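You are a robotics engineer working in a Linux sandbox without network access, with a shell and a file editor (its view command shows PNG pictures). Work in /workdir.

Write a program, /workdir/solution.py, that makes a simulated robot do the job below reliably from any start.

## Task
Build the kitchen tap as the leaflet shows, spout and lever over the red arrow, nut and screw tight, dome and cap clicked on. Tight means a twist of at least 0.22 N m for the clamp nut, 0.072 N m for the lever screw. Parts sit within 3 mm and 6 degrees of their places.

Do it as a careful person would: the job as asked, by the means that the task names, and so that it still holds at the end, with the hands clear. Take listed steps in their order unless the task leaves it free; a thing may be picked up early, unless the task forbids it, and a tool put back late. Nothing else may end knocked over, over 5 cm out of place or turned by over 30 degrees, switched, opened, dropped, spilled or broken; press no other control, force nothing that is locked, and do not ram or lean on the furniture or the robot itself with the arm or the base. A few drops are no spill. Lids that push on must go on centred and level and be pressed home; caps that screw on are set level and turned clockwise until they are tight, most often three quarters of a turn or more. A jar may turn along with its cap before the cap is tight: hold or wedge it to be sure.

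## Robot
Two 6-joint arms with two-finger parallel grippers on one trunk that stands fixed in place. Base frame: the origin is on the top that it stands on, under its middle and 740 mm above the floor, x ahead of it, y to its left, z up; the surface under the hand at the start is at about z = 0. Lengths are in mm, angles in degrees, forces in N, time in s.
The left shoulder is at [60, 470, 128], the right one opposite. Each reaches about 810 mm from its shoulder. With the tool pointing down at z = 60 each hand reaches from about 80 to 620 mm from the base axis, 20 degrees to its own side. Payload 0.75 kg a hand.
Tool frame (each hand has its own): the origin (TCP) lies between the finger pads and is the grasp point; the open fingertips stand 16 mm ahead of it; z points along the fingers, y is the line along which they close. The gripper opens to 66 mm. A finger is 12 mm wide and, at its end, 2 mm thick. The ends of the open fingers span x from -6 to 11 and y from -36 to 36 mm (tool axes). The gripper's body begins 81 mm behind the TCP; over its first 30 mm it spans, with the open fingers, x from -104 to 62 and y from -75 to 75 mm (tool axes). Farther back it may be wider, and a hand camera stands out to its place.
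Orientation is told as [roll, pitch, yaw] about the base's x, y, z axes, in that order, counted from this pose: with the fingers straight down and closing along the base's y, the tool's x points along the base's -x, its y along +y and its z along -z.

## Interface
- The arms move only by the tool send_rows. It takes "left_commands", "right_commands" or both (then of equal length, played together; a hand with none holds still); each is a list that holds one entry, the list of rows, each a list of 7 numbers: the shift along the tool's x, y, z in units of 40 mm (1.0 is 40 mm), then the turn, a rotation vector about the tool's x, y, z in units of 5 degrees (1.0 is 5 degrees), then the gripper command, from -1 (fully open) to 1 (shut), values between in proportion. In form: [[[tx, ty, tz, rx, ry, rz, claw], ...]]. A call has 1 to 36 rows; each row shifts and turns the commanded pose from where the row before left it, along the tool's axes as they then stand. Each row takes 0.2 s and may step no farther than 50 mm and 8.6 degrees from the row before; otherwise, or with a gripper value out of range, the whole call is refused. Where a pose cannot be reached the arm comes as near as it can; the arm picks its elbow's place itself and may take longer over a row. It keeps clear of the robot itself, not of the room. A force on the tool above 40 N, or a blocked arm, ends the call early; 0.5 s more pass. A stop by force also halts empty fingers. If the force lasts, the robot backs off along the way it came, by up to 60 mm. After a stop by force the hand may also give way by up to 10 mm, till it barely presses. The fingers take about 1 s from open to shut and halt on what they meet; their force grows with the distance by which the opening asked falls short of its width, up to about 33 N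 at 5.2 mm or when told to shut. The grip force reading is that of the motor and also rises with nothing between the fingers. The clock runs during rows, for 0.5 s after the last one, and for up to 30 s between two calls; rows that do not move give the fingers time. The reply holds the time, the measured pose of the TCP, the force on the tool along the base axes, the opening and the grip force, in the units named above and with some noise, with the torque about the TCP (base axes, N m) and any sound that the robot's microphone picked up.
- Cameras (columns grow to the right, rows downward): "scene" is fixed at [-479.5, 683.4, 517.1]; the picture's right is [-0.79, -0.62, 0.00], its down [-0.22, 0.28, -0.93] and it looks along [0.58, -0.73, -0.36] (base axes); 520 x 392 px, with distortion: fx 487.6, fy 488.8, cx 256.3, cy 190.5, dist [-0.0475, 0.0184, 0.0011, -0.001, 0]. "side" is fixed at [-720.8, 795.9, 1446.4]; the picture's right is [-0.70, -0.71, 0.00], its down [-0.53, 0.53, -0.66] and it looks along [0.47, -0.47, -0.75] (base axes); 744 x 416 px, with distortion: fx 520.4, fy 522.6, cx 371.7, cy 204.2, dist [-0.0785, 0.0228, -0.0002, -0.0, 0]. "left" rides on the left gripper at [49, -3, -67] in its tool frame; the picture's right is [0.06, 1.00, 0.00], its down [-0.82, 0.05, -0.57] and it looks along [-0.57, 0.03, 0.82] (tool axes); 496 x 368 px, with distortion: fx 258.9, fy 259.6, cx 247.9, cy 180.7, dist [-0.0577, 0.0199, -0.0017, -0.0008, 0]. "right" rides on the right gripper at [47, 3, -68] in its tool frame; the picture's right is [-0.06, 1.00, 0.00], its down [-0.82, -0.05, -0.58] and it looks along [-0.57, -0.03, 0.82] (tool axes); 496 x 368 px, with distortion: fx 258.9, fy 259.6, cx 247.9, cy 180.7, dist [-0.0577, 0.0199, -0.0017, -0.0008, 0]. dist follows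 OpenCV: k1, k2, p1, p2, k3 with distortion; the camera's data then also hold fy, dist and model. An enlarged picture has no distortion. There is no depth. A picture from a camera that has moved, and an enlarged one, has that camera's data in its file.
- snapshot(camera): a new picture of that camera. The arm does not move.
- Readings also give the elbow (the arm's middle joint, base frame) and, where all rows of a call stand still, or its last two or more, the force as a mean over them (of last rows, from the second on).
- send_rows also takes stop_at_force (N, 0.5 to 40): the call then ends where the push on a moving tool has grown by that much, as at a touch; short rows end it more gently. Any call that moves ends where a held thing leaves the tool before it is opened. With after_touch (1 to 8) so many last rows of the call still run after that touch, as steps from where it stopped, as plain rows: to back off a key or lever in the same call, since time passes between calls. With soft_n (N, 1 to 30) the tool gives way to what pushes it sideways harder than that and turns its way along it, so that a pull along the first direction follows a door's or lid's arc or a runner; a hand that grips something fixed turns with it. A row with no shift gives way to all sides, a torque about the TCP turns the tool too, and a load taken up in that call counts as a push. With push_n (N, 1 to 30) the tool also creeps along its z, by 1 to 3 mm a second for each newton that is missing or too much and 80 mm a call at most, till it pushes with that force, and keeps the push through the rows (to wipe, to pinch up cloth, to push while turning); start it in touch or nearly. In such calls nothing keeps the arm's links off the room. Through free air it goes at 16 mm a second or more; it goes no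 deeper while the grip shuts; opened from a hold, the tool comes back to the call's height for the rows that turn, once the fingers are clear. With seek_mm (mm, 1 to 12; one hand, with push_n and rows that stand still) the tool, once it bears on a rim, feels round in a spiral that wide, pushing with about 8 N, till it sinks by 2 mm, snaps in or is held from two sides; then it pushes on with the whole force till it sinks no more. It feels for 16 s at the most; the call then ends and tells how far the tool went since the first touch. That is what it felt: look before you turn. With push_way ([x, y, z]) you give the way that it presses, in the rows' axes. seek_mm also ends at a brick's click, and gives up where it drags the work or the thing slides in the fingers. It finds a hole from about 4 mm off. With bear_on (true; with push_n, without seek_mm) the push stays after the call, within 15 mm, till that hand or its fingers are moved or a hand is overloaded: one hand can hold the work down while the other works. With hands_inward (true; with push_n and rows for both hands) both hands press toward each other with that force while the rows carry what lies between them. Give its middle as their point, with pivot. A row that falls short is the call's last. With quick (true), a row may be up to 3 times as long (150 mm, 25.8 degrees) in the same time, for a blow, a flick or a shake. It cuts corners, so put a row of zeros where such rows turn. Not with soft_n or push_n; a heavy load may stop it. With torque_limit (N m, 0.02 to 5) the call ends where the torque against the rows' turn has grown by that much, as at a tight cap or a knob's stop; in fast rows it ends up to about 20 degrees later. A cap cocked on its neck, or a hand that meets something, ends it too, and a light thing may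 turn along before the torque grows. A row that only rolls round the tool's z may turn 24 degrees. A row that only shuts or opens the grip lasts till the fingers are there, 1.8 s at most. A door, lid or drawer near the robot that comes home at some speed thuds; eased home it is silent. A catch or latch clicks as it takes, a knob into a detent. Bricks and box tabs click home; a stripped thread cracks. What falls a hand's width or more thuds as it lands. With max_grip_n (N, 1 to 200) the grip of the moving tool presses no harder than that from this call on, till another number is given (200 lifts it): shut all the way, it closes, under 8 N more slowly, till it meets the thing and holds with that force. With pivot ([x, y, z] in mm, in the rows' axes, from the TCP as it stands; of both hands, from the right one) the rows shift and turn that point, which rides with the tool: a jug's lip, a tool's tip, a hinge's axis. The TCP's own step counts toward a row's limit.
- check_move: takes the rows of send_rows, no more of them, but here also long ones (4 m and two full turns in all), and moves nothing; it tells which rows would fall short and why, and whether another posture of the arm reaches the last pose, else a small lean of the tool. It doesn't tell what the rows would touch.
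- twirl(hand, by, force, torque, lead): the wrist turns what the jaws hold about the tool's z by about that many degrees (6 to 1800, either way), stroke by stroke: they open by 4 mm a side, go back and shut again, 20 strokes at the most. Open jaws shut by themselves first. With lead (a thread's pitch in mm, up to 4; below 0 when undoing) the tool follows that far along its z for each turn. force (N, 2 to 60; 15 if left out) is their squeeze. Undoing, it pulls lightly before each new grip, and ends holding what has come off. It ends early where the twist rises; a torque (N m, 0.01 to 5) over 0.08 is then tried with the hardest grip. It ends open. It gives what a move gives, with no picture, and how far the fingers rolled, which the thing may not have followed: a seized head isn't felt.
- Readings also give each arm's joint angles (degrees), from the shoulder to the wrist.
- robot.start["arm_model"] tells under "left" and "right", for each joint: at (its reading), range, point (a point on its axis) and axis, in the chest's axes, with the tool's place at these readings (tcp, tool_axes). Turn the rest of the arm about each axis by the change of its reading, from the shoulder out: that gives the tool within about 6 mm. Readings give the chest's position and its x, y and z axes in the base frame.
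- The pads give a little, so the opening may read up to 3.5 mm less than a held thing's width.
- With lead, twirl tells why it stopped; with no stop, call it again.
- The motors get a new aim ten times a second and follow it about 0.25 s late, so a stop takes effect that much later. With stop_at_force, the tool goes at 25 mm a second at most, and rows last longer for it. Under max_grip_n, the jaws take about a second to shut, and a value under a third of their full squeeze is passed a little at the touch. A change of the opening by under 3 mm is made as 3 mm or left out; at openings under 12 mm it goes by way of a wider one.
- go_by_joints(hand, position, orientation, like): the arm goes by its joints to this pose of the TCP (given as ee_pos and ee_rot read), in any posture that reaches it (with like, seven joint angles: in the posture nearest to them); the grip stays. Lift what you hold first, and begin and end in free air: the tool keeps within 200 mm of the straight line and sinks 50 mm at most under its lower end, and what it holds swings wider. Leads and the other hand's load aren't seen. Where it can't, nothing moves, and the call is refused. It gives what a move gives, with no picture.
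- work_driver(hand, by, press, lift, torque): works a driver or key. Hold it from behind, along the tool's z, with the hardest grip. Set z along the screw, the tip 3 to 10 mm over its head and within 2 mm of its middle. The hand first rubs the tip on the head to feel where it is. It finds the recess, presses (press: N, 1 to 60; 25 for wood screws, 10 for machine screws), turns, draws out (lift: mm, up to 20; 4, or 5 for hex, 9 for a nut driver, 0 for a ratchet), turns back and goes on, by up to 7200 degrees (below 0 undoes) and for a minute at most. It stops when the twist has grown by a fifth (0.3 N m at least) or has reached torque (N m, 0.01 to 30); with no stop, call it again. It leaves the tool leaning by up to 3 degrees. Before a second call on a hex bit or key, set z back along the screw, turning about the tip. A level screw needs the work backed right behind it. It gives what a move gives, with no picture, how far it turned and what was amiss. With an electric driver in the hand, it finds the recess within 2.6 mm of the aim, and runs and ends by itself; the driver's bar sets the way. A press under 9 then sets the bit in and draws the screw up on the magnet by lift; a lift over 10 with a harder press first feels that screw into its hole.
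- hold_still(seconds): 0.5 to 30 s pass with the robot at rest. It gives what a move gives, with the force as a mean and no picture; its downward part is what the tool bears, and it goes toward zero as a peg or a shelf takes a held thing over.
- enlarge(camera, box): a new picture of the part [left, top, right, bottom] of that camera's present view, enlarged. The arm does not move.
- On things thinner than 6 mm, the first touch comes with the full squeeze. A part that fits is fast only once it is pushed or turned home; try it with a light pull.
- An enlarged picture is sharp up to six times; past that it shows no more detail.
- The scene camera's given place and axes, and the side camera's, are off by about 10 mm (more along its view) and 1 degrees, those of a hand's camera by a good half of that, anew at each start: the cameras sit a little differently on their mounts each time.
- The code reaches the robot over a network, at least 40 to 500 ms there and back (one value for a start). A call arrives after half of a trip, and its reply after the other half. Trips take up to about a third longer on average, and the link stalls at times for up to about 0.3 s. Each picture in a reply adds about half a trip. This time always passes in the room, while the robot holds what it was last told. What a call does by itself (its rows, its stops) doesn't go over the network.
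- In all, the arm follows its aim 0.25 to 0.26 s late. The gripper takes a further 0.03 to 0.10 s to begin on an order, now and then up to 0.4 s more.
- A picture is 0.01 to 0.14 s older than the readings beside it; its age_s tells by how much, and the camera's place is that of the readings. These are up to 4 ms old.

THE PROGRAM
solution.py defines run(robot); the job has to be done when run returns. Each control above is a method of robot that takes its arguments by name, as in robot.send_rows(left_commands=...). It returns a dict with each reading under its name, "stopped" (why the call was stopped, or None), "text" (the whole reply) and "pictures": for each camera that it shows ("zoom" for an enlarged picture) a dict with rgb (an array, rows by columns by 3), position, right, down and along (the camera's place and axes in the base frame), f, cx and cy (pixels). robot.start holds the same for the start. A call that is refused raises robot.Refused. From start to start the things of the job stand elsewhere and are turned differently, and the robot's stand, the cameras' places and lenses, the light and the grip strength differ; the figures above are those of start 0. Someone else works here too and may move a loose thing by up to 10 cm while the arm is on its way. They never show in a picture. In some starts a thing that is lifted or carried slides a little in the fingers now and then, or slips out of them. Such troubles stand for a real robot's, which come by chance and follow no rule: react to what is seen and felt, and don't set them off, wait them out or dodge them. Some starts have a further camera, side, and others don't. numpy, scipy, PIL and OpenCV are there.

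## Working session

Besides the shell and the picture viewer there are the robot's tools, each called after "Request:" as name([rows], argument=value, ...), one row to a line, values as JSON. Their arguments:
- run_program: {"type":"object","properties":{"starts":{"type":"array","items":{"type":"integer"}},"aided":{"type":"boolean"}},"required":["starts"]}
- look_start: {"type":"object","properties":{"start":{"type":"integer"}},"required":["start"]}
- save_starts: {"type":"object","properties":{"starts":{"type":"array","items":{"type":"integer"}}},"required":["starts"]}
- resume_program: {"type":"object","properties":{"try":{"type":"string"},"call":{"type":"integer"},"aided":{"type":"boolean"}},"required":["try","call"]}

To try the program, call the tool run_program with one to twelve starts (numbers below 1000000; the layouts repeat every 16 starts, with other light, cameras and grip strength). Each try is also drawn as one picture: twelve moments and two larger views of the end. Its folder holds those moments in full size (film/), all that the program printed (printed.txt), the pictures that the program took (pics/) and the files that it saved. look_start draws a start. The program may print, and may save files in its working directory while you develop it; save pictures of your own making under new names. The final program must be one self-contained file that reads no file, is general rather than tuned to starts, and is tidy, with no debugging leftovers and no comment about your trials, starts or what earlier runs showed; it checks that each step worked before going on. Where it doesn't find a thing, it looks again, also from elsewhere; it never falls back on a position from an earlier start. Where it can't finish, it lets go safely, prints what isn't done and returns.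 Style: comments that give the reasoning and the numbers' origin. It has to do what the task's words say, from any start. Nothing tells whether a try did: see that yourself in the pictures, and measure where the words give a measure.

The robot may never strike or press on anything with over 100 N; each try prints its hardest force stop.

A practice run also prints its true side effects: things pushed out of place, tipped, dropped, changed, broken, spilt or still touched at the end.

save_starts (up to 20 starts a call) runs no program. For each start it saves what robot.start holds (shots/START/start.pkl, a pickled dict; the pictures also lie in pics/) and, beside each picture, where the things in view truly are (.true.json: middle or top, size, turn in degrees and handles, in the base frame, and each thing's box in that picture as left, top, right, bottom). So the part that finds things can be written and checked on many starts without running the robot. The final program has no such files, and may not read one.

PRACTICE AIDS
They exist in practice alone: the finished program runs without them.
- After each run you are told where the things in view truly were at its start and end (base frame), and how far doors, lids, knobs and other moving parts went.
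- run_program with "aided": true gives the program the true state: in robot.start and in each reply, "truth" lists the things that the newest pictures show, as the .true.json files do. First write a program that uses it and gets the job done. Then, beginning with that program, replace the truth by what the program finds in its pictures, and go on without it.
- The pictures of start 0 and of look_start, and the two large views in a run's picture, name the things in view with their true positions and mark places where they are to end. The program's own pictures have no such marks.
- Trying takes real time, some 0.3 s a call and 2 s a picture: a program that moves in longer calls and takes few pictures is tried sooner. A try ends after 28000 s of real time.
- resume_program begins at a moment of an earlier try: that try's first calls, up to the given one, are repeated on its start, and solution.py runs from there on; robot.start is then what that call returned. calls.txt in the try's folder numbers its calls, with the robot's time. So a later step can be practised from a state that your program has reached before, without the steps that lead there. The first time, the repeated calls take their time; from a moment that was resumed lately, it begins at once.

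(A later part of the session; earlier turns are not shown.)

```bash
cd /workdir && cat src/30_arm.py
```

```text
# ---------------------------------------------------------------- one arm

# What the readings do not know: the base's tilt and shift, the six joints' zero errors, and the
# camera's tilt and shift on its mount. These are their likely sizes, from the robot's description.
ERROR_SPREAD = np.array([0.6] * 3 + [4.0] * 3 + [1.2, 1.0, 1.0, 3.0, 2.5, 3.0] + [0.6] * 3 + [6, 6, 12])
FULL_OPENING = 66.0
SHOULDER = np.eye(6)[1]
GIVE = np.array([4, 6, 7, 4, 3.2, 8])  # each joint stays within so many degrees of its command, even under load
TOUCH = 6.5  # friction alone makes Fz read up to 4 N while the hand sinks
TIP = np.array([3.7, 0, 15.8])  # midway between the fingertips, which end a little off the tool's axis


def camera_pose(picture):
    axes = np.array([picture["right"], picture["down"], picture["along"]]).T
    return pose(Rotation.from_matrix(axes).as_matrix(), picture["position"])


class Arm:
    """Moves one arm by true poses. q holds the joint angles as read, aim those commanded."""

    def __init__(self, robot, side):
        self.robot, self.side = robot, side
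        self.chain = Chain(robot.start, side)
        self.lens = robot.start["pictures"][side]
        self.told_mount = inv(self.chain.tool) @ camera_pose(self.lens)
        self.set_errors(np.zeros(len(ERROR_SPREAD)))
        self.heard, self.slipped = "", False
        self.knocks = []
        self.read(robot.start)
        self.aim, self.slack = self.q.copy(), True  # slack: the shoulder may be anywhere in its play
        self.opening = FULL_OPENING
        self.part, self.held = None, None  # what is in the fingers, and its pose in the tool's frame

    def set_errors(self, errors):
        self.errors = errors
        self.base = shift(self.chain.shoulder) @ from_six(errors[:6]) @ shift(-self.chain.shoulder)
        self.zeros = errors[6:12]
        self.mount = self.told_mount @ from_six(errors[12:])

    def tool_at(self, q):
        return self.base @ self.chain.forward(q + self.zeros)

    @property
    def tool(self):
        return self.tool_at(self.q)

    @property
    def clicked(self):
        return "snap" in self.heard or "click" in self.heard

    @property
    def by_faces(self):
        """Whether the part is held by its top and its foot, and not by its wall."""
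        return abs(self.held[1, 2]) > 0.7

    @property
    def holding(self):
        if self.part is None or self.slipped:
            return False
        return abs(self.width + 1 - (self.part.corners[:, 2].max() if self.by_faces else self.part.span)) < 4

    @property
    def twist(self):
        """The torque against a clockwise turn. About the tool's own axis, only the last joint's friction shows."""
        return -self.moment @ self.chain.forward(self.q)[:3, 2]

    def solve(self, T, spare=3.0):
        """Joint readings at which the tool truly has this pose, or None."""
        q = self.chain.inverse(inv(self.base) @ T)
        q = None if q is None else q - self.zeros
        return q if self.chain.allows(q, spare) else None

    def joints_from(self, told):
        """Poses are reported finer than joint angles, except where the elbow is nearly straight."""
        q = self.chain.inverse(told)
        return q if q is not None and np.abs(q - self.q).max() < 3 else self.q

    def joints_of(self, picture):
        return self.joints_from(camera_pose(picture) @ inv(self.told_mount))

    def read(self, reply):
        side = self.side
        self.q = np.array(reply[side + "_joint angles"])[JOINTS]
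        attitude = Rotation.from_euler("xyz", reply[side + "_ee_rot"], degrees=True).as_matrix()
        self.q = self.joints_from(pose(attitude, reply[side + "_ee_pos"]) @ DOWN)
        self.force = np.array(reply.get(side + "_mean force", reply[side + "_force"]))
        self.moment = np.array(reply[side + "_moment"])
        self.width = reply[side + "_width"]
        self.heard += reply.get("heard", "")

    def steps(self, path):
        poses = [self.chain.forward(q) for q in path]
        return np.array([to_six(inv(a) @ b) for a, b in zip(poses, poses[1:])])

    def send(self, aims, speed=40.0, rest=0, **options):
        """Command a line of joint angles at so many mm a row. Returns why it ended early, or None."""
        path = [self.aim]
        for aim in aims:
            last = path[-1]
            turns, shifts = np.linalg.norm(self.steps(np.linspace(last, aim, 9)).reshape(8, 2, 3), axis=2).max(0) * 8
            size = max(shifts, 5.5 * turns, 5.5 * np.abs(aim - last).max())
            count = max(1, math.ceil(size / speed))  # 40 mm go with 7.3 degrees, under a row's 50 and 8.6
            path += list(np.linspace(last, aim, count + 1)[1:])
        return self.play(self.steps(path + [path[-1]] * rest), path[-1], **options)

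    def play(self, steps, aim, **options):
        self.slack = True
        claw = 1 - 2 * self.opening / FULL_OPENING
        rows = [np.r_[step[3:] / 40, step[:3] / 5, claw].tolist() for step in steps]
        for first in range(0, len(rows), 36):
            reply = self.robot.send_rows(**{self.side + "_commands": [rows[first:first + 36]]}, **options)
            self.read(reply)
            why = (reply["stopped"] or "out of reach" * ("out of reach" in reply["text"])).split(";")[0]
            if why:
                self.aim = self.q.copy()  # the robot does the same
                self.slipped |= "left the tool" in why
                if not any(harmless in why for harmless in ("left the tool", "torque", "out of reach")):
                    self.knocks.append(why)
                return why
        self.aim = aim
        if (np.abs(aim - self.q) > GIVE).any():  # near a joint's end, or near itself, the robot drops rows without a word
            self.resync()
            return "it fell short"
        return None

    def roll(self, angle, step=20, **options):
        """Turn the last joint alone, clockwise as seen along the fingers; its reading then falls."""
        count = max(1, math.ceil(abs(angle) / step))
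        return self.play([np.r_[0, 0, angle / count, 0, 0, 0]] * count, self.aim - np.eye(6)[5] * angle, **options)

    def hoist(self, q):
        """A command that leaves the tool no lower than q has it, whichever way the shoulder came."""
        return q - SHOULDER * math.hypot(*(apply(self.tool_at(q), self.chain.wrist_in_tool) - self.chain.shoulder)[:2]) / 200

    def follow(self, path):
        """Go through these joint angles, in free air."""
        why = self.send([self.hoist(q) for q in path], 28 if self.part else 40)
        if why and self.part and self.slipped:
            raise Trouble(f"the {self.part.name} slipped out of the fingers")
        if why:
            raise Trouble(f"the {self.side} arm was stopped on its way: {why}")

    def levers(self, point):
        """How the tool turns and a point of it moves for a degree of each joint."""
        at, columns = apply(self.tool, point), []
        for link, axis, on_axis in zip(self.chain.links(self.q + self.zeros), self.chain.axes, self.chain.points):
            axis = (self.base @ link)[:3, :3] @ axis
            columns.append(np.r_[axis, np.radians(cross(axis, at - apply(self.base @ link, on_axis)))])
        return np.array(columns).T

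    def change_for(self, move, twist=(0, 0, 0), point=TIP):
        """The change of joint angles that shifts a point of the tool and turns the tool about it."""
        at = apply(self.tool, point)
        now, then = (self.chain.inverse(inv(self.base) @ T @ self.tool)
                     for T in (np.eye(4), shift(at + move) @ turn(twist) @ shift(-at)))
        if now is None or then is None:
            raise Trouble(f"the {self.side} arm is at the end of its reach")
        return wrap(then - now)

    def but_shoulder(self, change, point):
        """The change of the other joints that comes nearest to doing the same."""
        levers = self.levers(point) * np.c_[[1, 1, 1, 2, 2, 0.5]]
        return np.insert(np.linalg.lstsq(np.delete(levers, 1, 1), levers @ change, rcond=None)[0], 1, 0)

    def nudge(self, move, twist=(0, 0, 0), point=TIP, speed=6.0):
        """A fine move that never takes the shoulder back.

        On the forward side of its play the shoulder's friction bears a push; on the other side
        it gives way at once and tilts the tool.
        """
        change = self.change_for(move, twist, point)
        if change[1] < 0:
            change = self.but_shoulder(change, point)
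        if self.slack:
            change[1] += max(0, self.q[1] - self.aim[1] - 0.4)
        why = self.send([self.aim + change], speed)
        self.slack = False
        return why

    def miss(self, T, point=TIP):
        return apply(T, point) - apply(self.tool, point), rotvec(T @ inv(self.tool))

    def settle(self, T, point=TIP, across=0.5, upright=2.0, tries=14):
        """Come down on a pose from above, till a point of the tool is within so many mm of its place."""
        for _ in range(tries):
            move, twist = self.miss(T, point)
            if math.hypot(*move[:2]) < across and move[2] > -upright and np.linalg.norm(twist) < 0.6 + across / 2:
                return True
            gain = 0.8 if move[2] < -8 else 0.55
            move[2] = min(0, move[2] + 1.2)  # the arm creeps on by that much
            if self.nudge(move * gain, twist * gain, point) or self.force[2] > 2 * TOUCH:
                raise Trouble(f"the {self.side} hand met something on its way down")
        return False

    def sink(self, T, point, step, force):
        """Lower a point of the tool onto its place in T, or till Fz reads that force. Returns the mm left."""
        behind = 0.0
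        while True:
            move, twist = self.miss(T, point)
            if move[2] > -0.5 or self.force[2] > force or behind > 4 + force / 2 or math.hypot(*move[:2]) > 5:
                return -move[2]
            down = min(step, 0.3 - move[2])
            aside = (move - move.clip(-0.2, 0.2)).clip(-1.2, 1.2) / 2  # a stuck joint that is pushed on jumps
            if self.nudge(np.r_[aside[:2], -down], twist.clip(-1, 1) * 0.3, point):
                return -self.miss(T, point)[0][2]
            behind = max(0.0, 0.9 * behind + down - (self.miss(T, point)[0][2] - move[2]))

    def press(self, point, force):
        """Bear straight down till Fz reads that force. Shoulder and elbow give about 0.25 degrees per N m."""
        for _ in range(12):
            if self.force[2] > force - 1 or self.clicked:
                break
            torques = -np.degrees(self.levers(point)[5]) / 1000 * min(6, force - self.force[2])
            if self.send([self.aim + torques * [0, 0.12, 0.25, 0, 0, 0]], 4):
                break

    def slide(self, move):
        """Move the tool along the bench, while the robot keeps it bearing down lightly."""
        aims = [self.aim + self.change_for(move * share) for share in (0.25, 0.5, 0.75, 1)]
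        self.send(aims, 3, push_n=4, push_way=(-self.tool[2, :3]).tolist())
        self.resync()

    def relax(self):
        """Stop pushing; otherwise the hand would plunge as the fingers open."""
        self.send([self.q - 0.6 * SHOULDER], 6)

    def poise(self, T, point):
        """Bring a point of the tool to rest at its place in T, from a few mm off.

        In the middle of its play the shoulder does not creep. The elbow still sticks and slips,
        so the place has to hold for two calls running.
        """
        self.send([np.where(SHOULDER, (self.q + self.hoist(self.q)) / 2, self.aim)], 12)
        was_there = False
        for _ in range(18):
            move = self.miss(T, point)[0]
            if move[2] < 0 and self.force[2] > TOUCH:
                move[2] = 0
            there = math.hypot(*move[:2]) < 1.2 and abs(move[2]) < 0.8
            if there and was_there:
                break
            step, was_there = (move / 2).clip(-1, 1) * (not there), there
            self.send([self.aim + self.but_shoulder(self.change_for(step, point=point), point)], 6)

    def lift(self, rise):
        path = raised(self, self.q, self.tool[2, 3] + rise, 12)
        return self.send([self.hoist(q) for q in path[1:]], 14)

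    def grip(self, opening, rest=3, **options):
        self.opening = float(np.clip(opening, 0, FULL_OPENING))
        self.send([], rest=rest, **options)

    def resync(self):
        """After the robot's own routines the command is unknown; only this call sets it outright."""
        aim = self.q - 0.6 * SHOULDER
        T = self.chain.forward(aim)
        attitude = Rotation.from_matrix((T @ DOWN)[:3, :3]).as_euler("xyz", degrees=True)
        with contextlib.suppress(self.robot.Refused):
            self.read(self.robot.go_by_joints(hand=self.side, position=T[:3, 3].tolist(), orientation=attitude.tolist(),
                                              like=np.insert(aim, 2, 0).tolist()))
            self.aim = aim

    def picture(self, low, high):
        """An enlarged picture of the view between two corners, given as shares of its size."""
        box = np.round(np.array([low, high]) * self.lens["rgb"].shape[1::-1]).astype(int)
        return View(self, self.robot.enlarge(camera=self.side, box=box.ravel().tolist())["pictures"]["zoom"])

    def look(self, points, margin=10.0):
        """A picture enlarged on these points, with a margin in mm."""
        size = np.array(self.lens["rgb"].shape[1::-1])
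        seen = apply(inv(self.tool @ self.mount), np.atleast_2d(points))
        depth = np.maximum(seen[:, 2:], 20)
        flat = seen[:, :2] / depth
        flat = flat * (1 + self.lens["dist"][0] * np.minimum((flat ** 2).sum(1, keepdims=True), 1))
        at, pad = [self.lens["cx"], self.lens["cy"]] + self.lens["f"] * flat, self.lens["f"] * margin / depth
        low, high = ((at - pad).min(0) / size).clip(0, 1), ((at + pad).max(0) / size).clip(0, 1)
        half = max((high - low).max(), 1 / 6) / 2  # no detail is gained past six times
        middle = np.clip((low + high) / 2, half, 1 - half)
        return self.picture(middle - half, middle + half)
```

Request:
resume_program(try="052_start242", call=783, aided=true)

```text
start 242: the program ran to its end; ended at 1166 s after 2 calls; force stops 0; side effects: tap screw is still touched; picture: runs/055_start242/film.png
truly, at the start (base frame, mm): base ring middle [159.0, 105.0, 5.0], turned 6.0 degrees; tap spout middle [444.0, 126.0, 28.0], turned -96.0 degrees; slip ring middle [265.0, 320.0, 15.0], turned -90.0 degrees; tap cartridge middle [409.0, -65.0, 33.0], turned 70.0 degrees; tap lever middle [295.0, -122.0, 7.0], turned 66.0 degrees; clamp nut middle [383.0, -225.0, 7.0], turned 61.0 degrees; dome cover middle [211.0, -181.0, 12.0], turned -175.0 degrees; lever screw middle [300.0, 176.0, 4.0], turned 25.0 degrees; lever cap middle [455.0, -282.0, 5.0], turned 128.0 degrees; cross screwdriver middle [459.0, -185.0, 106.0], turned 92.0 degrees; leaflet middle [625.0, 129.0, 133.0], turned -84.0 degrees
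truly, at the end (base frame, mm): base ring middle [329.0, 60.0, 55.0], turned 90.0 degrees; tap spout middle [329.0, 143.0, 102.0], turned -89.0 degrees; slip ring middle [330.0, 60.0, 109.0], turned -46.0 degrees; tap cartridge middle [330.0, 59.0, 124.0], turned -91.0 degrees; tap lever middle [330.0, 94.0, 151.0], turned -91.0 degrees; clamp nut middle [330.0, 60.0, 122.0], turned -104.0 degrees; dome cover middle [330.0, 60.0, 124.0], turned 60.0 degrees; lever screw middle [329.0, 60.0, 178.0], turned -31.0 degrees; lever cap middle [455.0, -282.0, 5.0], turned 128.0 degrees; cross screwdriver middle [459.0, -185.0, 106.0], turned 92.0 degrees; leaflet middle [625.0, 129.0, 133.0], turned -84.0 degrees
{'left_ee_pos': [321.7, 52.1, 197.0], 'left_ee_rot': [6.3, -47.3, 35.4], 'left_force': [-3.4, 10.4, -2.5], 'left_moment': [-0.14, -0.02, -0.1], 'left_width': 7.8, 'left_grasp_force': 32.7, 'left_joint angles': [73.4, 41.5, 0.0, 45.0, -45.2, 112.3, 100.8], 'left_elbow': [129.9, 237.0, 313.0]}
left {'name': 'tap cartridge', 'centre': [330.0, 59.0, 124.0], 'size': [38.0, 35.0, 66.0], 'yaw': -91.0, 'tilt': 0, 'foot_top_z': [91.0, 157.0]}
left {'name': 'tap lever', 'centre': [330.0, 94.0, 151.0], 'size': [103.0, 37.0, 18.0], 'yaw': -91.0, 'tilt': 4, 'foot_top_z': [138.0, 164.0]}
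left {'name': 'lever screw', 'centre': [329.0, 60.0, 178.0], 'size': [9.0, 9.0, 18.0], 'yaw': -31.0, 'tilt': 2, 'foot_top_z': [168.0, 187.0]}
left {'name': 'lever cap', 'centre': [455.0, -282.0, 5.0], 'size': [22.0, 22.0, 10.0], 'yaw': 128.0, 'tilt': 0, 'foot_top_z': [0.0, 11.0]}
left {'name': 'cross screwdriver', 'centre': [459.0, -185.0, 106.0], 'size': [204.0, 34.0, 31.0], 'yaw': 92.0, 'tilt': 88, 'foot_top_z': [4.0, 209.0], 'handles': [[459.0, -187.0, 163.0]]}
scene {'name': 'tap cartridge', 'centre': [330.0, 59.0, 124.0], 'size': [38.0, 35.0, 66.0], 'yaw': -91.0, 'tilt': 0, 'foot_top_z': [91.0, 157.0]}
scene {'name': 'tap lever', 'centre': [330.0, 94.0, 151.0], 'size': [103.0, 37.0, 18.0], 'yaw': -91.0, 'tilt': 4, 'foot_top_z': [138.0, 164.0]}
scene {'name': 'lever screw', 'centre': [329.0, 60.0, 178.0], 'size': [9.0, 9.0, 18.0], 'yaw': -31.0, 'tilt': 2, 'foot_top_z': [168.0, 187.0]}
scene {'name': 'lever cap', 'centre': [455.0, -282.0, 5.0], 'size': [22.0, 22.0, 10.0], 'yaw': 128.0, 'tilt': 0, 'foot_top_z': [0.0, 11.0]}
scene {'name': 'cross screwdriver', 'centre': [459.0, -185.0, 106.0], 'size': [204.0, 34.0, 31.0], 'yaw': 92.0, 'tilt': 88, 'foot_top_z': [4.0, 209.0], 'handles': [[459.0, -187.0, 163.0]]}
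```

Request:
resume_program(try="052_start242", call=810, aided=true)

```text
start 242: the program ran to its end; ended at 1195 s after 2 calls; force stops 0; side effects: tap screw is still touched; picture: runs/056_start242/film.png
truly, at the start (base frame, mm): base ring middle [159.0, 105.0, 5.0], turned 6.0 degrees; tap spout middle [444.0, 126.0, 28.0], turned -96.0 degrees; slip ring middle [265.0, 320.0, 15.0], turned -90.0 degrees; tap cartridge middle [409.0, -65.0, 33.0], turned 70.0 degrees; tap lever middle [295.0, -122.0, 7.0], turned 66.0 degrees; clamp nut middle [383.0, -225.0, 7.0], turned 61.0 degrees; dome cover middle [211.0, -181.0, 12.0], turned -175.0 degrees; lever screw middle [300.0, 176.0, 4.0], turned 25.0 degrees; lever cap middle [455.0, -282.0, 5.0], turned 128.0 degrees; cross screwdriver middle [459.0, -185.0, 106.0], turned 92.0 degrees; leaflet middle [625.0, 129.0, 133.0], turned -84.0 degrees
truly, at the end (base frame, mm): base ring middle [329.0, 60.0, 55.0], turned 90.0 degrees; tap spout middle [329.0, 143.0, 102.0], turned -89.0 degrees; slip ring middle [330.0, 60.0, 109.0], turned -46.0 degrees; tap cartridge middle [330.0, 59.0, 124.0], turned -91.0 degrees; tap lever middle [330.0, 94.0, 151.0], turned -91.0 degrees; clamp nut middle [330.0, 60.0, 122.0], turned -104.0 degrees; dome cover middle [330.0, 60.0, 124.0], turned 60.0 degrees; lever screw middle [329.0, 61.0, 181.0], turned -46.0 degrees; lever cap middle [455.0, -282.0, 5.0], turned 128.0 degrees; cross screwdriver middle [459.0, -185.0, 106.0], turned 92.0 degrees; leaflet middle [625.0, 129.0, 133.0], turned -84.0 degrees
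{'left_ee_pos': [320.3, 53.6, 200.2], 'left_ee_rot': [6.0, -48.8, 21.3], 'left_force': [0.1, -1.5, 1.8], 'left_moment': [0.1, 0.1, 0.14], 'left_width': 7.8, 'left_grasp_force': 32.7, 'left_joint angles': [75.3, 31.5, 0.0, 62.7, -47.6, 98.2, 97.5], 'left_elbow': [112.9, 269.0, 353.0]}
left {'name': 'tap cartridge', 'centre': [330.0, 59.0, 124.0], 'size': [38.0, 35.0, 66.0], 'yaw': -91.0, 'tilt': 0, 'foot_top_z': [91.0, 157.0]}
left {'name': 'tap lever', 'centre': [330.0, 94.0, 151.0], 'size': [103.0, 37.0, 18.0], 'yaw': -91.0, 'tilt': 4, 'foot_top_z': [138.0, 164.0]}
left {'name': 'lever screw', 'centre': [329.0, 61.0, 181.0], 'size': [9.0, 9.0, 18.0], 'yaw': -46.0, 'tilt': 2, 'foot_top_z': [172.0, 190.0]}
left {'name': 'lever cap', 'centre': [455.0, -282.0, 5.0], 'size': [22.0, 22.0, 10.0], 'yaw': 128.0, 'tilt': 0, 'foot_top_z': [0.0, 11.0]}
left {'name': 'cross screwdriver', 'centre': [459.0, -185.0, 106.0], 'size': [204.0, 34.0, 31.0], 'yaw': 92.0, 'tilt': 88, 'foot_top_z': [4.0, 209.0], 'handles': [[459.0, -187.0, 163.0]]}
scene {'name': 'tap cartridge', 'centre': [330.0, 59.0, 124.0], 'size': [38.0, 35.0, 66.0], 'yaw': -91.0, 'tilt': 0, 'foot_top_z': [91.0, 157.0]}
scene {'name': 'tap lever', 'centre': [330.0, 94.0, 151.0], 'size': [103.0, 37.0, 18.0], 'yaw': -91.0, 'tilt': 4, 'foot_top_z': [138.0, 164.0]}
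scene {'name': 'lever screw', 'centre': [329.0, 61.0, 181.0], 'size': [9.0, 9.0, 18.0], 'yaw': -46.0, 'tilt': 2, 'foot_top_z': [172.0, 190.0]}
scene {'name': 'lever cap', 'centre': [455.0, -282.0, 5.0], 'size': [22.0, 22.0, 10.0], 'yaw': 128.0, 'tilt': 0, 'foot_top_z': [0.0, 11.0]}
scene {'name': 'cross screwdriver', 'centre': [459.0, -185.0, 106.0], 'size': [204.0, 34.0, 31.0], 'yaw': 92.0, 'tilt': 88, 'foot_top_z': [4.0, 209.0], 'handles': [[459.0, -187.0, 163.0]]}
```

Request:
resume_program(try="052_start242", call=836, aided=true)

```text
start 242: the program ran to its end; ended at 1222 s after 2 calls; force stops 0; side effects: tap screw is still touched; picture: runs/057_start242/film.png
truly, at the start (base frame, mm): base ring middle [159.0, 105.0, 5.0], turned 6.0 degrees; tap spout middle [444.0, 126.0, 28.0], turned -96.0 degrees; slip ring middle [265.0, 320.0, 15.0], turned -90.0 degrees; tap cartridge middle [409.0, -65.0, 33.0], turned 70.0 degrees; tap lever middle [295.0, -122.0, 7.0], turned 66.0 degrees; clamp nut middle [383.0, -225.0, 7.0], turned 61.0 degrees; dome cover middle [211.0, -181.0, 12.0], turned -175.0 degrees; lever screw middle [300.0, 176.0, 4.0], turned 25.0 degrees; lever cap middle [455.0, -282.0, 5.0], turned 128.0 degrees; cross screwdriver middle [459.0, -185.0, 106.0], turned 92.0 degrees; leaflet middle [625.0, 129.0, 133.0], turned -84.0 degrees
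truly, at the end (base frame, mm): base ring middle [329.0, 60.0, 55.0], turned 90.0 degrees; tap spout middle [329.0, 143.0, 102.0], turned -89.0 degrees; slip ring middle [330.0, 60.0, 109.0], turned -46.0 degrees; tap cartridge middle [330.0, 59.0, 124.0], turned -91.0 degrees; tap lever middle [330.0, 94.0, 152.0], turned -91.0 degrees; clamp nut middle [330.0, 60.0, 122.0], turned -104.0 degrees; dome cover middle [330.0, 60.0, 124.0], turned 60.0 degrees; lever screw middle [329.0, 59.0, 166.0], turned -46.0 degrees; lever cap middle [455.0, -282.0, 5.0], turned 128.0 degrees; cross screwdriver middle [459.0, -185.0, 106.0], turned 92.0 degrees; leaflet middle [625.0, 129.0, 133.0], turned -84.0 degrees
{'left_ee_pos': [320.0, 52.6, 184.9], 'left_ee_rot': [5.0, -49.9, 21.6], 'left_force': [0.5, 3.9, 2.5], 'left_moment': [-0.1, -0.01, -0.08], 'left_width': 7.8, 'left_grasp_force': 32.8, 'left_joint angles': [75.7, 31.6, 0.0, 65.9, -48.4, 95.7, 100.4], 'left_elbow': [111.0, 269.0, 352.0]}
left {'name': 'tap cartridge', 'centre': [330.0, 59.0, 124.0], 'size': [38.0, 35.0, 66.0], 'yaw': -91.0, 'tilt': 0, 'foot_top_z': [91.0, 157.0]}
left {'name': 'tap lever', 'centre': [330.0, 94.0, 152.0], 'size': [103.0, 37.0, 18.0], 'yaw': -91.0, 'tilt': 2, 'foot_top_z': [141.0, 163.0]}
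left {'name': 'lever screw', 'centre': [329.0, 59.0, 166.0], 'size': [9.0, 9.0, 18.0], 'yaw': -46.0, 'tilt': 3, 'foot_top_z': [157.0, 175.0]}
left {'name': 'lever cap', 'centre': [455.0, -282.0, 5.0], 'size': [22.0, 22.0, 10.0], 'yaw': 128.0, 'tilt': 0, 'foot_top_z': [0.0, 11.0]}
left {'name': 'cross screwdriver', 'centre': [459.0, -185.0, 106.0], 'size': [204.0, 34.0, 31.0], 'yaw': 92.0, 'tilt': 88, 'foot_top_z': [4.0, 209.0], 'handles': [[459.0, -187.0, 163.0]]}
scene {'name': 'tap cartridge', 'centre': [330.0, 59.0, 124.0], 'size': [38.0, 35.0, 66.0], 'yaw': -91.0, 'tilt': 0, 'foot_top_z': [91.0, 157.0]}
scene {'name': 'tap lever', 'centre': [330.0, 94.0, 152.0], 'size': [103.0, 37.0, 18.0], 'yaw': -91.0, 'tilt': 2, 'foot_top_z': [141.0, 163.0]}
scene {'name': 'lever screw', 'centre': [329.0, 59.0, 166.0], 'size': [9.0, 9.0, 18.0], 'yaw': -46.0, 'tilt': 3, 'foot_top_z': [157.0, 175.0]}
scene {'name': 'lever cap', 'centre': [455.0, -282.0, 5.0], 'size': [22.0, 22.0, 10.0], 'yaw': 128.0, 'tilt': 0, 'foot_top_z': [0.0, 11.0]}
scene {'name': 'cross screwdriver', 'centre': [459.0, -185.0, 106.0], 'size': [204.0, 34.0, 31.0], 'yaw': 92.0, 'tilt': 88, 'foot_top_z': [4.0, 209.0], 'handles': [[459.0, -187.0, 163.0]]}
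```

```bash
cd /workdir && python3 build.py && md5sum solution.py && grep -n "SCREW\b" src/46_parts.py src/45_shapes.py src/7*.py | head -40; sed -n 1,110p src/46_parts.py
```

```text
f6d060f3c6ef8806207ca09e8487b78d  solution.py
src/46_parts.py:167:SCREW = Part("screw", [
src/46_parts.py:178:PARTS = [BASE_RING, SPOUT, SLIP_RING, CARTRIDGE, NUT, DOME, LEVER, SCREW, CAP]  # in the leaflet's order
src/72_bench.py:118:    if part is SCREW:  # a speck of 19 by 7 mm with some shadow, on plain ground
src/75_survey.py:22:    view = view.reduced(guesses[0][:3, 3], SCREW.detail)
src/75_survey.py:23:    overlay = Overlay(view, view.camera, SCREW.outline, view.fingers())
src/75_survey.py:24:    span, shown = int(reach / SCREW.detail), 1 - overlay.hidden
src/75_survey.py:29:        drawn = view.mask_of([apply(overlay.to_camera @ T, solid) for solid in SCREW.solids])
src/75_survey.py:38:                mark = apply(T, SCREW.mark)
src/75_survey.py:39:                likeness, best = score, over(view.on_level(view.project(mark) + at - span, mark[2]), SCREW, T)
src/75_survey.py:119:    if part is SCREW:
src/75_survey.py:162:    return {SPOUT: 130, LEVER: 90, SCREW: 22}.get(part, 42)
src/75_survey.py:201:        room = self.room(clutter=part is SCREW)  # the larger parts count as clutter themselves till they are found
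src/75_survey.py:214:        return [part for part in PARTS if part is sought or not (part is SCREW or self.on_tap(part))]
src/75_survey.py:251:        if self.places.keys() - self.first_seen.keys() - {SCREW}:
src/75_survey.py:287:        large = [part for part in PARTS if part is not SCREW]
src/75_survey.py:300:        self.search([SCREW], self.details, [])
src/75_survey.py:301:        self.locate(SCREW)
src/75_survey.py:308:        yaws = (0, -5, 5, -10, 10, -15, 15) if part.period or part is SCREW else (0,)


# ---------------------------------------------------------------- the parts

class Prism:
    """A piece of a part, upright in its own frame: round (a radius) or flat-sided (corners).

    edges names those that show well. A chrome wall mirrors the bench, so its foot does not.
    """

    def __init__(self, section, low, high, edges, mix=ANY, hole=False, frame=np.eye(4)):
        self.low, self.high, self.edges, self.mix, self.hole, self.frame = low, high, edges, mix, hole, frame
        self.radius = section if np.isscalar(section) else None
        self.corners = compass(np.arange(0, 360, 15)) * section if self.radius else section
        sides = np.roll(self.corners, -1, 0) - self.corners
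        self.normals = unit(np.cross(sides, Z))
        if self.radius:
            angles = np.linspace(0, 360, 20 + 4 * int(section / 3), endpoint=False)
            self.rim = compass(angles) * section, compass(angles + 90), compass(angles)
        else:
            counts = np.clip(np.linalg.norm(sides, axis=1) / 3, 4, 40).astype(int)
            which, part = np.array([(k, (i + 0.5) / n) for k, n in enumerate(counts) for i in range(n)]).T
            which = which.astype(int)
            self.rim = self.corners[which] + sides[which] * part[:, None], unit(sides)[which], self.normals[which]

    @property
    def hull(self):
        return apply(self.frame, np.vstack([self.corners + Z * self.low, self.corners + Z * self.high]))

    def skin(self):
        """Points all over its wall and top."""
        heights = np.linspace(self.low, self.high, 2 + int((self.high - self.low) / 4))
        return apply(self.frame, np.vstack([self.rim[0] + Z * height for height in heights]
                                           + [self.rim[0] * share + Z * self.high for share in np.arange(0, 1, 0.125)]))

    def holds(self, points):
        """Which points are inside; a margin of 0.15 mm keeps an edge from hiding itself."""
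        local, margin = apply(inv(self.frame), points), -0.15 if self.hole else 0.15
        inside = (local[:, 2] > self.low + margin) & (local[:, 2] < self.high - margin)
        if self.radius:
            inside &= local[:, 0] ** 2 + local[:, 1] ** 2 < (self.radius - margin) ** 2
        else:
            inside[inside] = (local[inside] @ self.normals.T < (self.corners * self.normals).sum(1) - margin).all(1)
        return inside

    def outline(self, eye):
        eye, outline = apply(inv(self.frame), eye), Outline()
        points, along, outward = self.rim
        for name, height, facing in (("top", self.high, eye[2] > self.high), ("foot", self.low, eye[2] < self.low)):
            if name in self.edges:
                side = -outward if self.hole else outward
                between_faces = (((eye - points) * side).sum(1) > 0) == facing
                outline.add(points + Z * height, along, side, np.where(between_faces[:, None], ANY, self.mix))
        if "sides" in self.edges:
            count = int(np.clip((self.high - self.low) / min(2.5, (self.radius or 9) / 2.5), 4, 24))
            if self.radius:
                outline.flanks(self.radius, self.low, self.high, eye, self.mix, count)
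            else:
                facing = ((eye - self.corners) * self.normals).sum(1) > 0
                for corner in self.corners[facing != np.roll(facing, 1)]:
                    outline.line(corner + Z * self.low, corner + Z * self.high, corner - self.corners.mean(0),
                                 self.mix, count)
        outline.rows[:, :3] = outline.rows[:, :3] @ self.frame[:3, :3].T
        outline.rows[:, 0] += self.frame[:3, 3]
        return outline


def box(back, front, side):
    return np.array([(front, side, 0), (back, side, 0), (back, -side, 0), (front, -side, 0)], float)


def twelve_sided(radius):
    return compass(np.arange(15, 360, 30)) * radius


def lying(height, tilt=0, roll=0):
    """The pose of a part on the bench."""
    return shift(Z * height) @ turn(Y * tilt) @ turn(X * roll)


SIGHT_STEPS = np.r_[0.6, np.arange(1.5, 30, 1.5), np.arange(30, 120, 3)]


class Part:
    """A part in the frame it has on the tap: the origin under its hub, x along the arrow.

    Once it has fallen over it shows other edges, which on_side and inverted give.
    """

    def __init__(self, name, pieces, seat, entry, grip, yaws=range(0, 360, 15), period=0, detail=0.25,
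                 rests=(lying(0),), falls=(), on_side=(), inverted=()):
        self.name, self.pieces = name, pieces
        self.seat, self.entry = seat, entry  # the origin's height when home, and where it first meets the tap
        self.span, self.waist, self.bite = grip  # its width and height where gripped; how far the tips reach past
        self.yaws = yaws  # the turns at which it can be gripped
        self.period = period  # the turn after which it looks the same again; 0 for a round part
        self.detail = detail  # mm to a pixel for fitting it
        self.rests, self.falls = list(rests), list(falls)  # how it is laid out; how else it may lie after a fall
        self.fallen = [Part(name, shown, seat, entry, grip) if shown else self for shown in (on_side, inverted)]
        self.mark = Z * (-5 if lean(rests[0]) > 45 else pieces[0].high)  # what it is sought by: its top, or its middle
        self.solids = [piece.hull for piece in pieces if not piece.hole]
        self.corners = np.vstack(self.solids)
        self.skin = np.vstack([piece.skin() for piece in pieces if not piece.hole])
        self.skin = self.skin[np.unique(np.round(self.skin / 3), axis=0, return_index=True)[1]]

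    def toppled(self, T):
        return lean(T) > 45 + lean(self.rests[0])

    def holds(self, points):
        inside = np.zeros(len(points), bool)
```

```bash
cd /workdir && cat dev/tr.py dev/x5.py dev/dbg.py | cut -c1-260; ls runs/049_start224; grep -n "screw" runs/049_start224/trace.txt | head -60 | cut -c1-220
```

```text
trace(Job, 'take', 'bring', 'set_down', 'let_go', 'put_on', 'tighten', 'straddle', 'pull_tight', 'recover', 'locate', 'tamp', 'align')
trace(Arm, 'press')
_poise = Arm.poise
def poise(self, T, point):
    n = D.calls; _poise(self, T, point); m = self.miss(T, point); log('poise', r1(apply(T, point)[2]), 'n', D.calls - n, 'miss', r1(m[0]), r1(m[1]), 'F', np.round(self.force))
Arm.poise = poise
_grip = Arm.grip
def grip(self, *a, **k): _grip(self, *a, **k); log('grip', r1(a), k.get('max_grip_n', ''), 'w', self.width, 'F', np.round(self.force), 'tip', r1(apply(self.tool, TIP * Z)))
Arm.grip = grip
_sink = Arm.sink
def sink(self, T, point, step, force):
    n = D.calls; r = _sink(self, T, point, step, force); m = self.miss(T, point)
    log('sink', r1(apply(T, point)[2]), 'n', D.calls - n, 'miss', r1(m[0]), r1(m[1]), 'F', np.round(self.force)); return r
Arm.sink = sink
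_roll = Arm.roll
def roll(self, a, *b, **k):
    r = _roll(self, a, *b, **k); log('roll' if abs(a) > 5 else '. [roll]', r1(a), 'q6', r1(self.q[5]), 'tw', round(self.twist, 3), 'tip', r1(apply(self.tool, TIP * Z) - D.cell.stand[:3, 3]), 'F', np.round(self.force), 'w', self.width); return r
Arm.roll = roll
_ch = Handling.check_hold
def check_hold(self, arm):
    h = arm.held; r = _ch(self, arm); log('hold change', r1(to_six(inv(h) @ arm.held)), 'w', arm.width, 'true', tr(arm.part)); return r
Handling.check_hold = check_hold
_measure = Job.measure
def measure(self, part):
    try: r = _measure(self, part); log('RESULT', part.name, ps(r), tr(part), self.fitter.heard); return r
    except Trouble: log('RESULT', part.name, 'none', tr(part)); raise
Job.measure = measure
_install = Job.install
def install(self, part): log('=====', part.name, tr(part), f'#{D.calls}'); return _install(self, part)
Job.install = install
trace(Job, 'inspect', 'search', 'survey', 'relook', 'point', 'bearing', 'put_aside', 'clear_away', 'map_bench', 'stand_back')
D.quiet = 0
_log = log
def log(*a):
    if not (D.quiet and str(a[0]).startswith('fit v')): _log(*a)
_bo, _fl, _wh, _id = best_of, fit_lying, with_heading, identify
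def fit_lying(*a):
    D.quiet += 1
    try: return _fl(*a)
    finally: D.quiet -= 1
def best_of(view, fits):
    D.quiet += 1
    try: p, f = _bo(view, fits)
    finally: D.quiet -= 1
    D.views[view.index]['fits'] = [(p.name, f.pose, f.share, f.count)]
    log(f'BEST v{view.index}', p.name, short(f), 'mark', r1(apply(f.pose, p.mark)), 'true', tr(p), [(q.name[:4], round(float(g.share), 2)) for q, g in sorted(fits, key=lambda i: -i[1].share)[:3]])
    return p, f
def with_heading(view, part, T):
    D.quiet += 1
    try: r = _wh(view, part, T)
    finally: D.quiet -= 1
    if part.period == 360: log('heading', short(r))
    return r
_lg = Job.let_go
def let_go(c, arm, *a):
    if D.truth and arm.part in (SCREW, CAP) and arm.tool[2, 3] > 100: arm.look([apply(c.stand, Z * 168)], 22); log('pic', len(D.views) - 1, tr(arm.part))
    _lg(c, arm, *a)
Job.let_go = let_go
_st = Job.straddle
def straddle(c, part, T):
    _st(c, part, T)
    if D.truth and part is SCREW: c.fitter.look([c.home(part)[:3, 3] + Z * 5], 25); log('pic', len(D.views) - 1, tr(part))
Job.straddle = straddle
def main(robot):
    real_run(robot); log('FINAL', [tr(p) for p in (SPOUT, LEVER, SCREW, CAP)], {p.name: round(float(t), 3) for p, t in D.cell.twists.items()}, D.cell.faults)

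# ======== development only ========
import pickle, os, time, traceback
np.set_printoptions(precision=2, suppress=True, linewidth=220)
class D:
    f = None; clock = 0; n = 0; truth = {}; depth = 0; L = []; views = []; calls = 0; cell = None; text = ''; snaps = {}
def log(*a):
    if D.f is None: D.f = open('trace.txt', 'w')
    print(f'{D.clock:6.1f}', ' ' * D.depth, *a, file=D.f, flush=True)
def r1(v): return np.round(np.asarray(v, float), 1)
def ps(T): return f'{r1(T[:3, 3])} h{heading(T):.1f} l{lean(T):.1f}'
class Log:
    def __init__(s, robot):
        s.r = robot; s.start = robot.start; s.Refused = robot.Refused; s.add('start', {}, robot.start)
    def add(s, name, kw, r):
        q = {k: v for k, v in r.items() if k not in ('pictures', 'text')}
        q['pictures'] = {c: {k: v for k, v in p.items() if k != 'rgb'} for c, p in r.get('pictures', {}).items()}
        D.L.append((name, kw, q)); D.clock = r.get('clock', D.clock); D.calls += 1
        for t in r.get('truth', []): D.truth[t['name']] = t
        if name not in ('start', 'enlarge', 'snapshot'):
            ex = [l for l in r['text'].split('\n') if not l.startswith(('left_', 'right_', 'chest', 'clock', 'stops so')) and 'joints allow' not in l]
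            if ex: log('>>', name, ' | '.join(ex)[:420])
    def __getattr__(s, name):
        def f(**kw):
            c = D.cell
            if c: D.snaps[D.calls] = dict({a.side: (a.aim.copy(), a.opening, a.part and a.part.name, a.held) for a in c.arms}, places={p.name: T for p, T in c.places.items()}, done=[p.name for p in c.done])
            r = getattr(s.r, name)(**kw); s.add(name, kw, r); return r
        return f
def short(a):
    if isinstance(a, Arm): return a.side
    if isinstance(a, Part): return a.name
    if isinstance(a, Fit): return f'Fit({ps(a.pose)} s{a.share:.2f} n{a.count})'
    if isinstance(a, np.ndarray): return ps(a) if a.shape == (4, 4) else str(r1(a)) if a.size < 8 else '..'
    if isinstance(a, (float, np.floating)): return f'{a:.2f}'
    if isinstance(a, (int, bool, str, np.bool_, np.integer, type(None))): return str(a)
    if isinstance(a, tuple) and len(a) < 4: return '(' + ','.join(short(x) for x in a) + ')'
    return '.'
def trace(cls, *names, enter=True):
    for name in names:
        def make(fn, name):
            def g(self, *a, **k):
                head = f'{name}({",".join(short(x) for x in a)})'
                if enter: log(head, f'#{D.calls}'); D.depth += 1
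                try: r = fn(self, *a, **k)
                except Trouble as e: log('!!', name, e); raise
                finally: D.depth -= enter
                if not enter: log(head, '->', short(r))
                elif r is not None: log(name, '->', short(r))
                return r
            return g
        if hasattr(cls, name): setattr(cls, name, make(getattr(cls, name), name))
def draw(view, outline, T, camera=None, hidden=None, text='', im=None):
    o = Overlay(view, view.camera if camera is None else camera, outline, view.fingers() if hidden is None else hidden)
    im = view.rgb[:, :, ::-1].copy() if im is None else im
    _, at, _, _ = o.lay(T); _, found, _, cl = o.match(T, 2)
    for a, f, c in zip(at, found, cl): cv2.circle(im, tuple(np.round(a * 8).astype(int)), 7, (0, 255, 0) if c > 0 and np.linalg.norm(a - f) < 1.5 else (255, 0, 255), -1, cv2.LINE_AA, 3)
    cv2.putText(im, text, (3, 360), 0, .45, (0, 0, 255))
    return im
_picture = Arm.picture
def picture(self, *a):
    v = _picture(self, *a); v.index = len(D.views)
    D.views.append(dict(side=self.side, q=v.q, width=v.width, f=v.f, centre=v.centre, clock=D.clock, truth=dict(D.truth), part=self.part and self.part.name, held=self.held))
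    return v
Arm.picture = picture
_fit_part = fit_part
def fit_part(view, part, *a, **k):
    fit = _fit_part(view, part, *a, **k)
    log(f'fit v{view.index}', part.name, short(fit)); D.views[view.index].setdefault('fits', []).append((part.name, fit.pose, fit.share, fit.count))
    return fit
_nudge = Arm.nudge
def nudge(self, move, twist=(0, 0, 0), point=TIP, *a, **k):
    before = apply(self.tool, point); r = _nudge(self, move, twist, point, *a, **k)
    log('.', r1(move), r1(twist), 'got', r1(apply(self.tool, point) - before), 'at', r1(apply(self.tool, point)), 'F', np.round(self.force), 'M', np.round(self.moment, 2), 'w', self.width)
    return r
Arm.nudge = nudge
_settle = Arm.settle
def settle(self, T, point=TIP, *a, **k):
    n = D.calls; r = _settle(self, T, point, *a, **k); m = self.miss(T, point)
    log('settle', r, D.calls - n, r1(m[0]), r1(m[1])); return r
Arm.settle = settle
trace(Calibration, 'add_stand', 'add_fingers', enter=False)
def save():
    c = D.cell
    pickle.dump(D.L, open('log.pkl', 'wb'))
    pickle.dump(dict(snaps=D.snaps, overviews=[v.index for v in c.overviews], details=[v.index for v in c.details], views=D.views, errors={a.side: a.errors for a in c.arms}, stand=c.calibration and c.stand, clutter=c.clutter,
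                     places={p.name: T for p, T in c.places.items()}), open('state.pkl', 'wb'))
_init = Cell.__init__
def init(self, robot): D.cell = self; _init(self, robot)
Cell.__init__ = init
real_run = globals().get('run')
def run(robot):
    t = time.process_time()
    try: main(Log(robot))
    except Exception: log(traceback.format_exc()); print("CRASH", traceback.format_exc()[-100:])
    finally: log('cpu', round(time.process_time() - t)); save()
calls.txt
film
film.png
log.pkl
pics
printed.txt
solution.py
state.pkl
trace.txt
59: 155.6    inspect([ 286. -112.    0.],screw) #132
62: 166.0    inspect([641. 328.   0.],screw) #136
65: 186.6    inspect([149.  98.   0.],screw) #142
66: 200.1     BEST v92 screw Fit([149.4  99.4   4.2] h174.9 l80.0 s0.80 n52) mark [154.3  99.    3.4] true ([152.0, 98.0, 4.0], 174.0, 79, [-3.0, 10.0]) [('scre', 0.8), ('leve', 0.19), ('cap', 0.12)]
67: 200.1   locate(screw) #145
645: 808.7  ===== screw ([152.0, 98.0, 4.0], 174.0, 79, [-3.0, 10.0]) #674
646: 808.7  locate(screw) #674
648: 808.7  take(left,screw,[-8.1  0.  12. ] h180.0 l138.0) #674
649: 815.3   relook(left,screw) #675
650: 815.3    BEST v154 screw Fit([148.7  98.6   4.2] h174.3 l79.9 s0.90 n61) mark [153.6  98.1   3.3] true ([152.0, 98.0, 4.0], 174.0, 79, [-3.0, 10.0]) [('scre', 0.9)]
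662: 825.3   fit v155 screw Fit([149.4 105.4  33.9] h171.7 l78.2 s0.68 n42)
664: 825.3  put_on(screw) #687
665: 840.5   fit v156 screw Fit([230.4  62.6 207.3] h45.1 l2.2 s0.70 n43)
671: 843.7   fit v157 screw Fit([230.9  60.2 185.4] h44.9 l0.7 s0.69 n43)
700: 862.5  tighten(screw) #719
701: 862.5   straddle(screw,[231.   60.6 182.7] h-84.8 l180.0) #719
717: 889.9   straddle(screw,[231.   60.6 182. ] h-84.8 l180.0) #740
724: 904.1   straddle(screw,[231.   60.6 181.3] h-84.8 l180.0) #747
731: 918.9   straddle(screw,[231.   60.6 180.7] h-84.8 l180.0) #756
738: 932.3   straddle(screw,[231.   60.6 180. ] h-84.8 l180.0) #763
745: 945.7   straddle(screw,[231.   60.6 179.3] h-84.8 l180.0) #770
752: 967.5   straddle(screw,[231.   60.6 178.6] h-84.8 l180.0) #784
759: 985.2   straddle(screw,[231.   60.6 178.6] h-84.8 l180.0) #797
767: 996.6   straddle(screw,[231.   60.6 177.9] h-84.8 l180.0) #808
815:1032.7   straddle(screw,[231.   60.6 177.9] h-84.8 l180.0) #854
863:1069.6   straddle(screw,[231.   60.6 177.9] h-84.8 l180.0) #901
911:1105.9   straddle(screw,[231.   60.6 177.9] h-84.8 l180.0) #947
959:1147.2   straddle(screw,[231.   60.6 177.9] h-84.8 l180.0) #1000
1027:1206.6  RESULT screw [-0. -0. -0.] h0.0 l0.0 ([230.0, 60.0, 157.0], 40.0, 0, [148.0, 166.0]) 
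1118:1295.4  FINAL [([230.0, 144.0, 101.0], 90.0, 2, [54.0, 147.0]), ([229.0, 94.0, 153.0], 90.0, 0, [144.0, 162.0]), ([230.0, 60.0, 157.0], 40.0, 0, [148.0, 166.0]), ([230.0, 60.0, 167.0], -20.0, 0, [162.0, 173.0])] {'c
```

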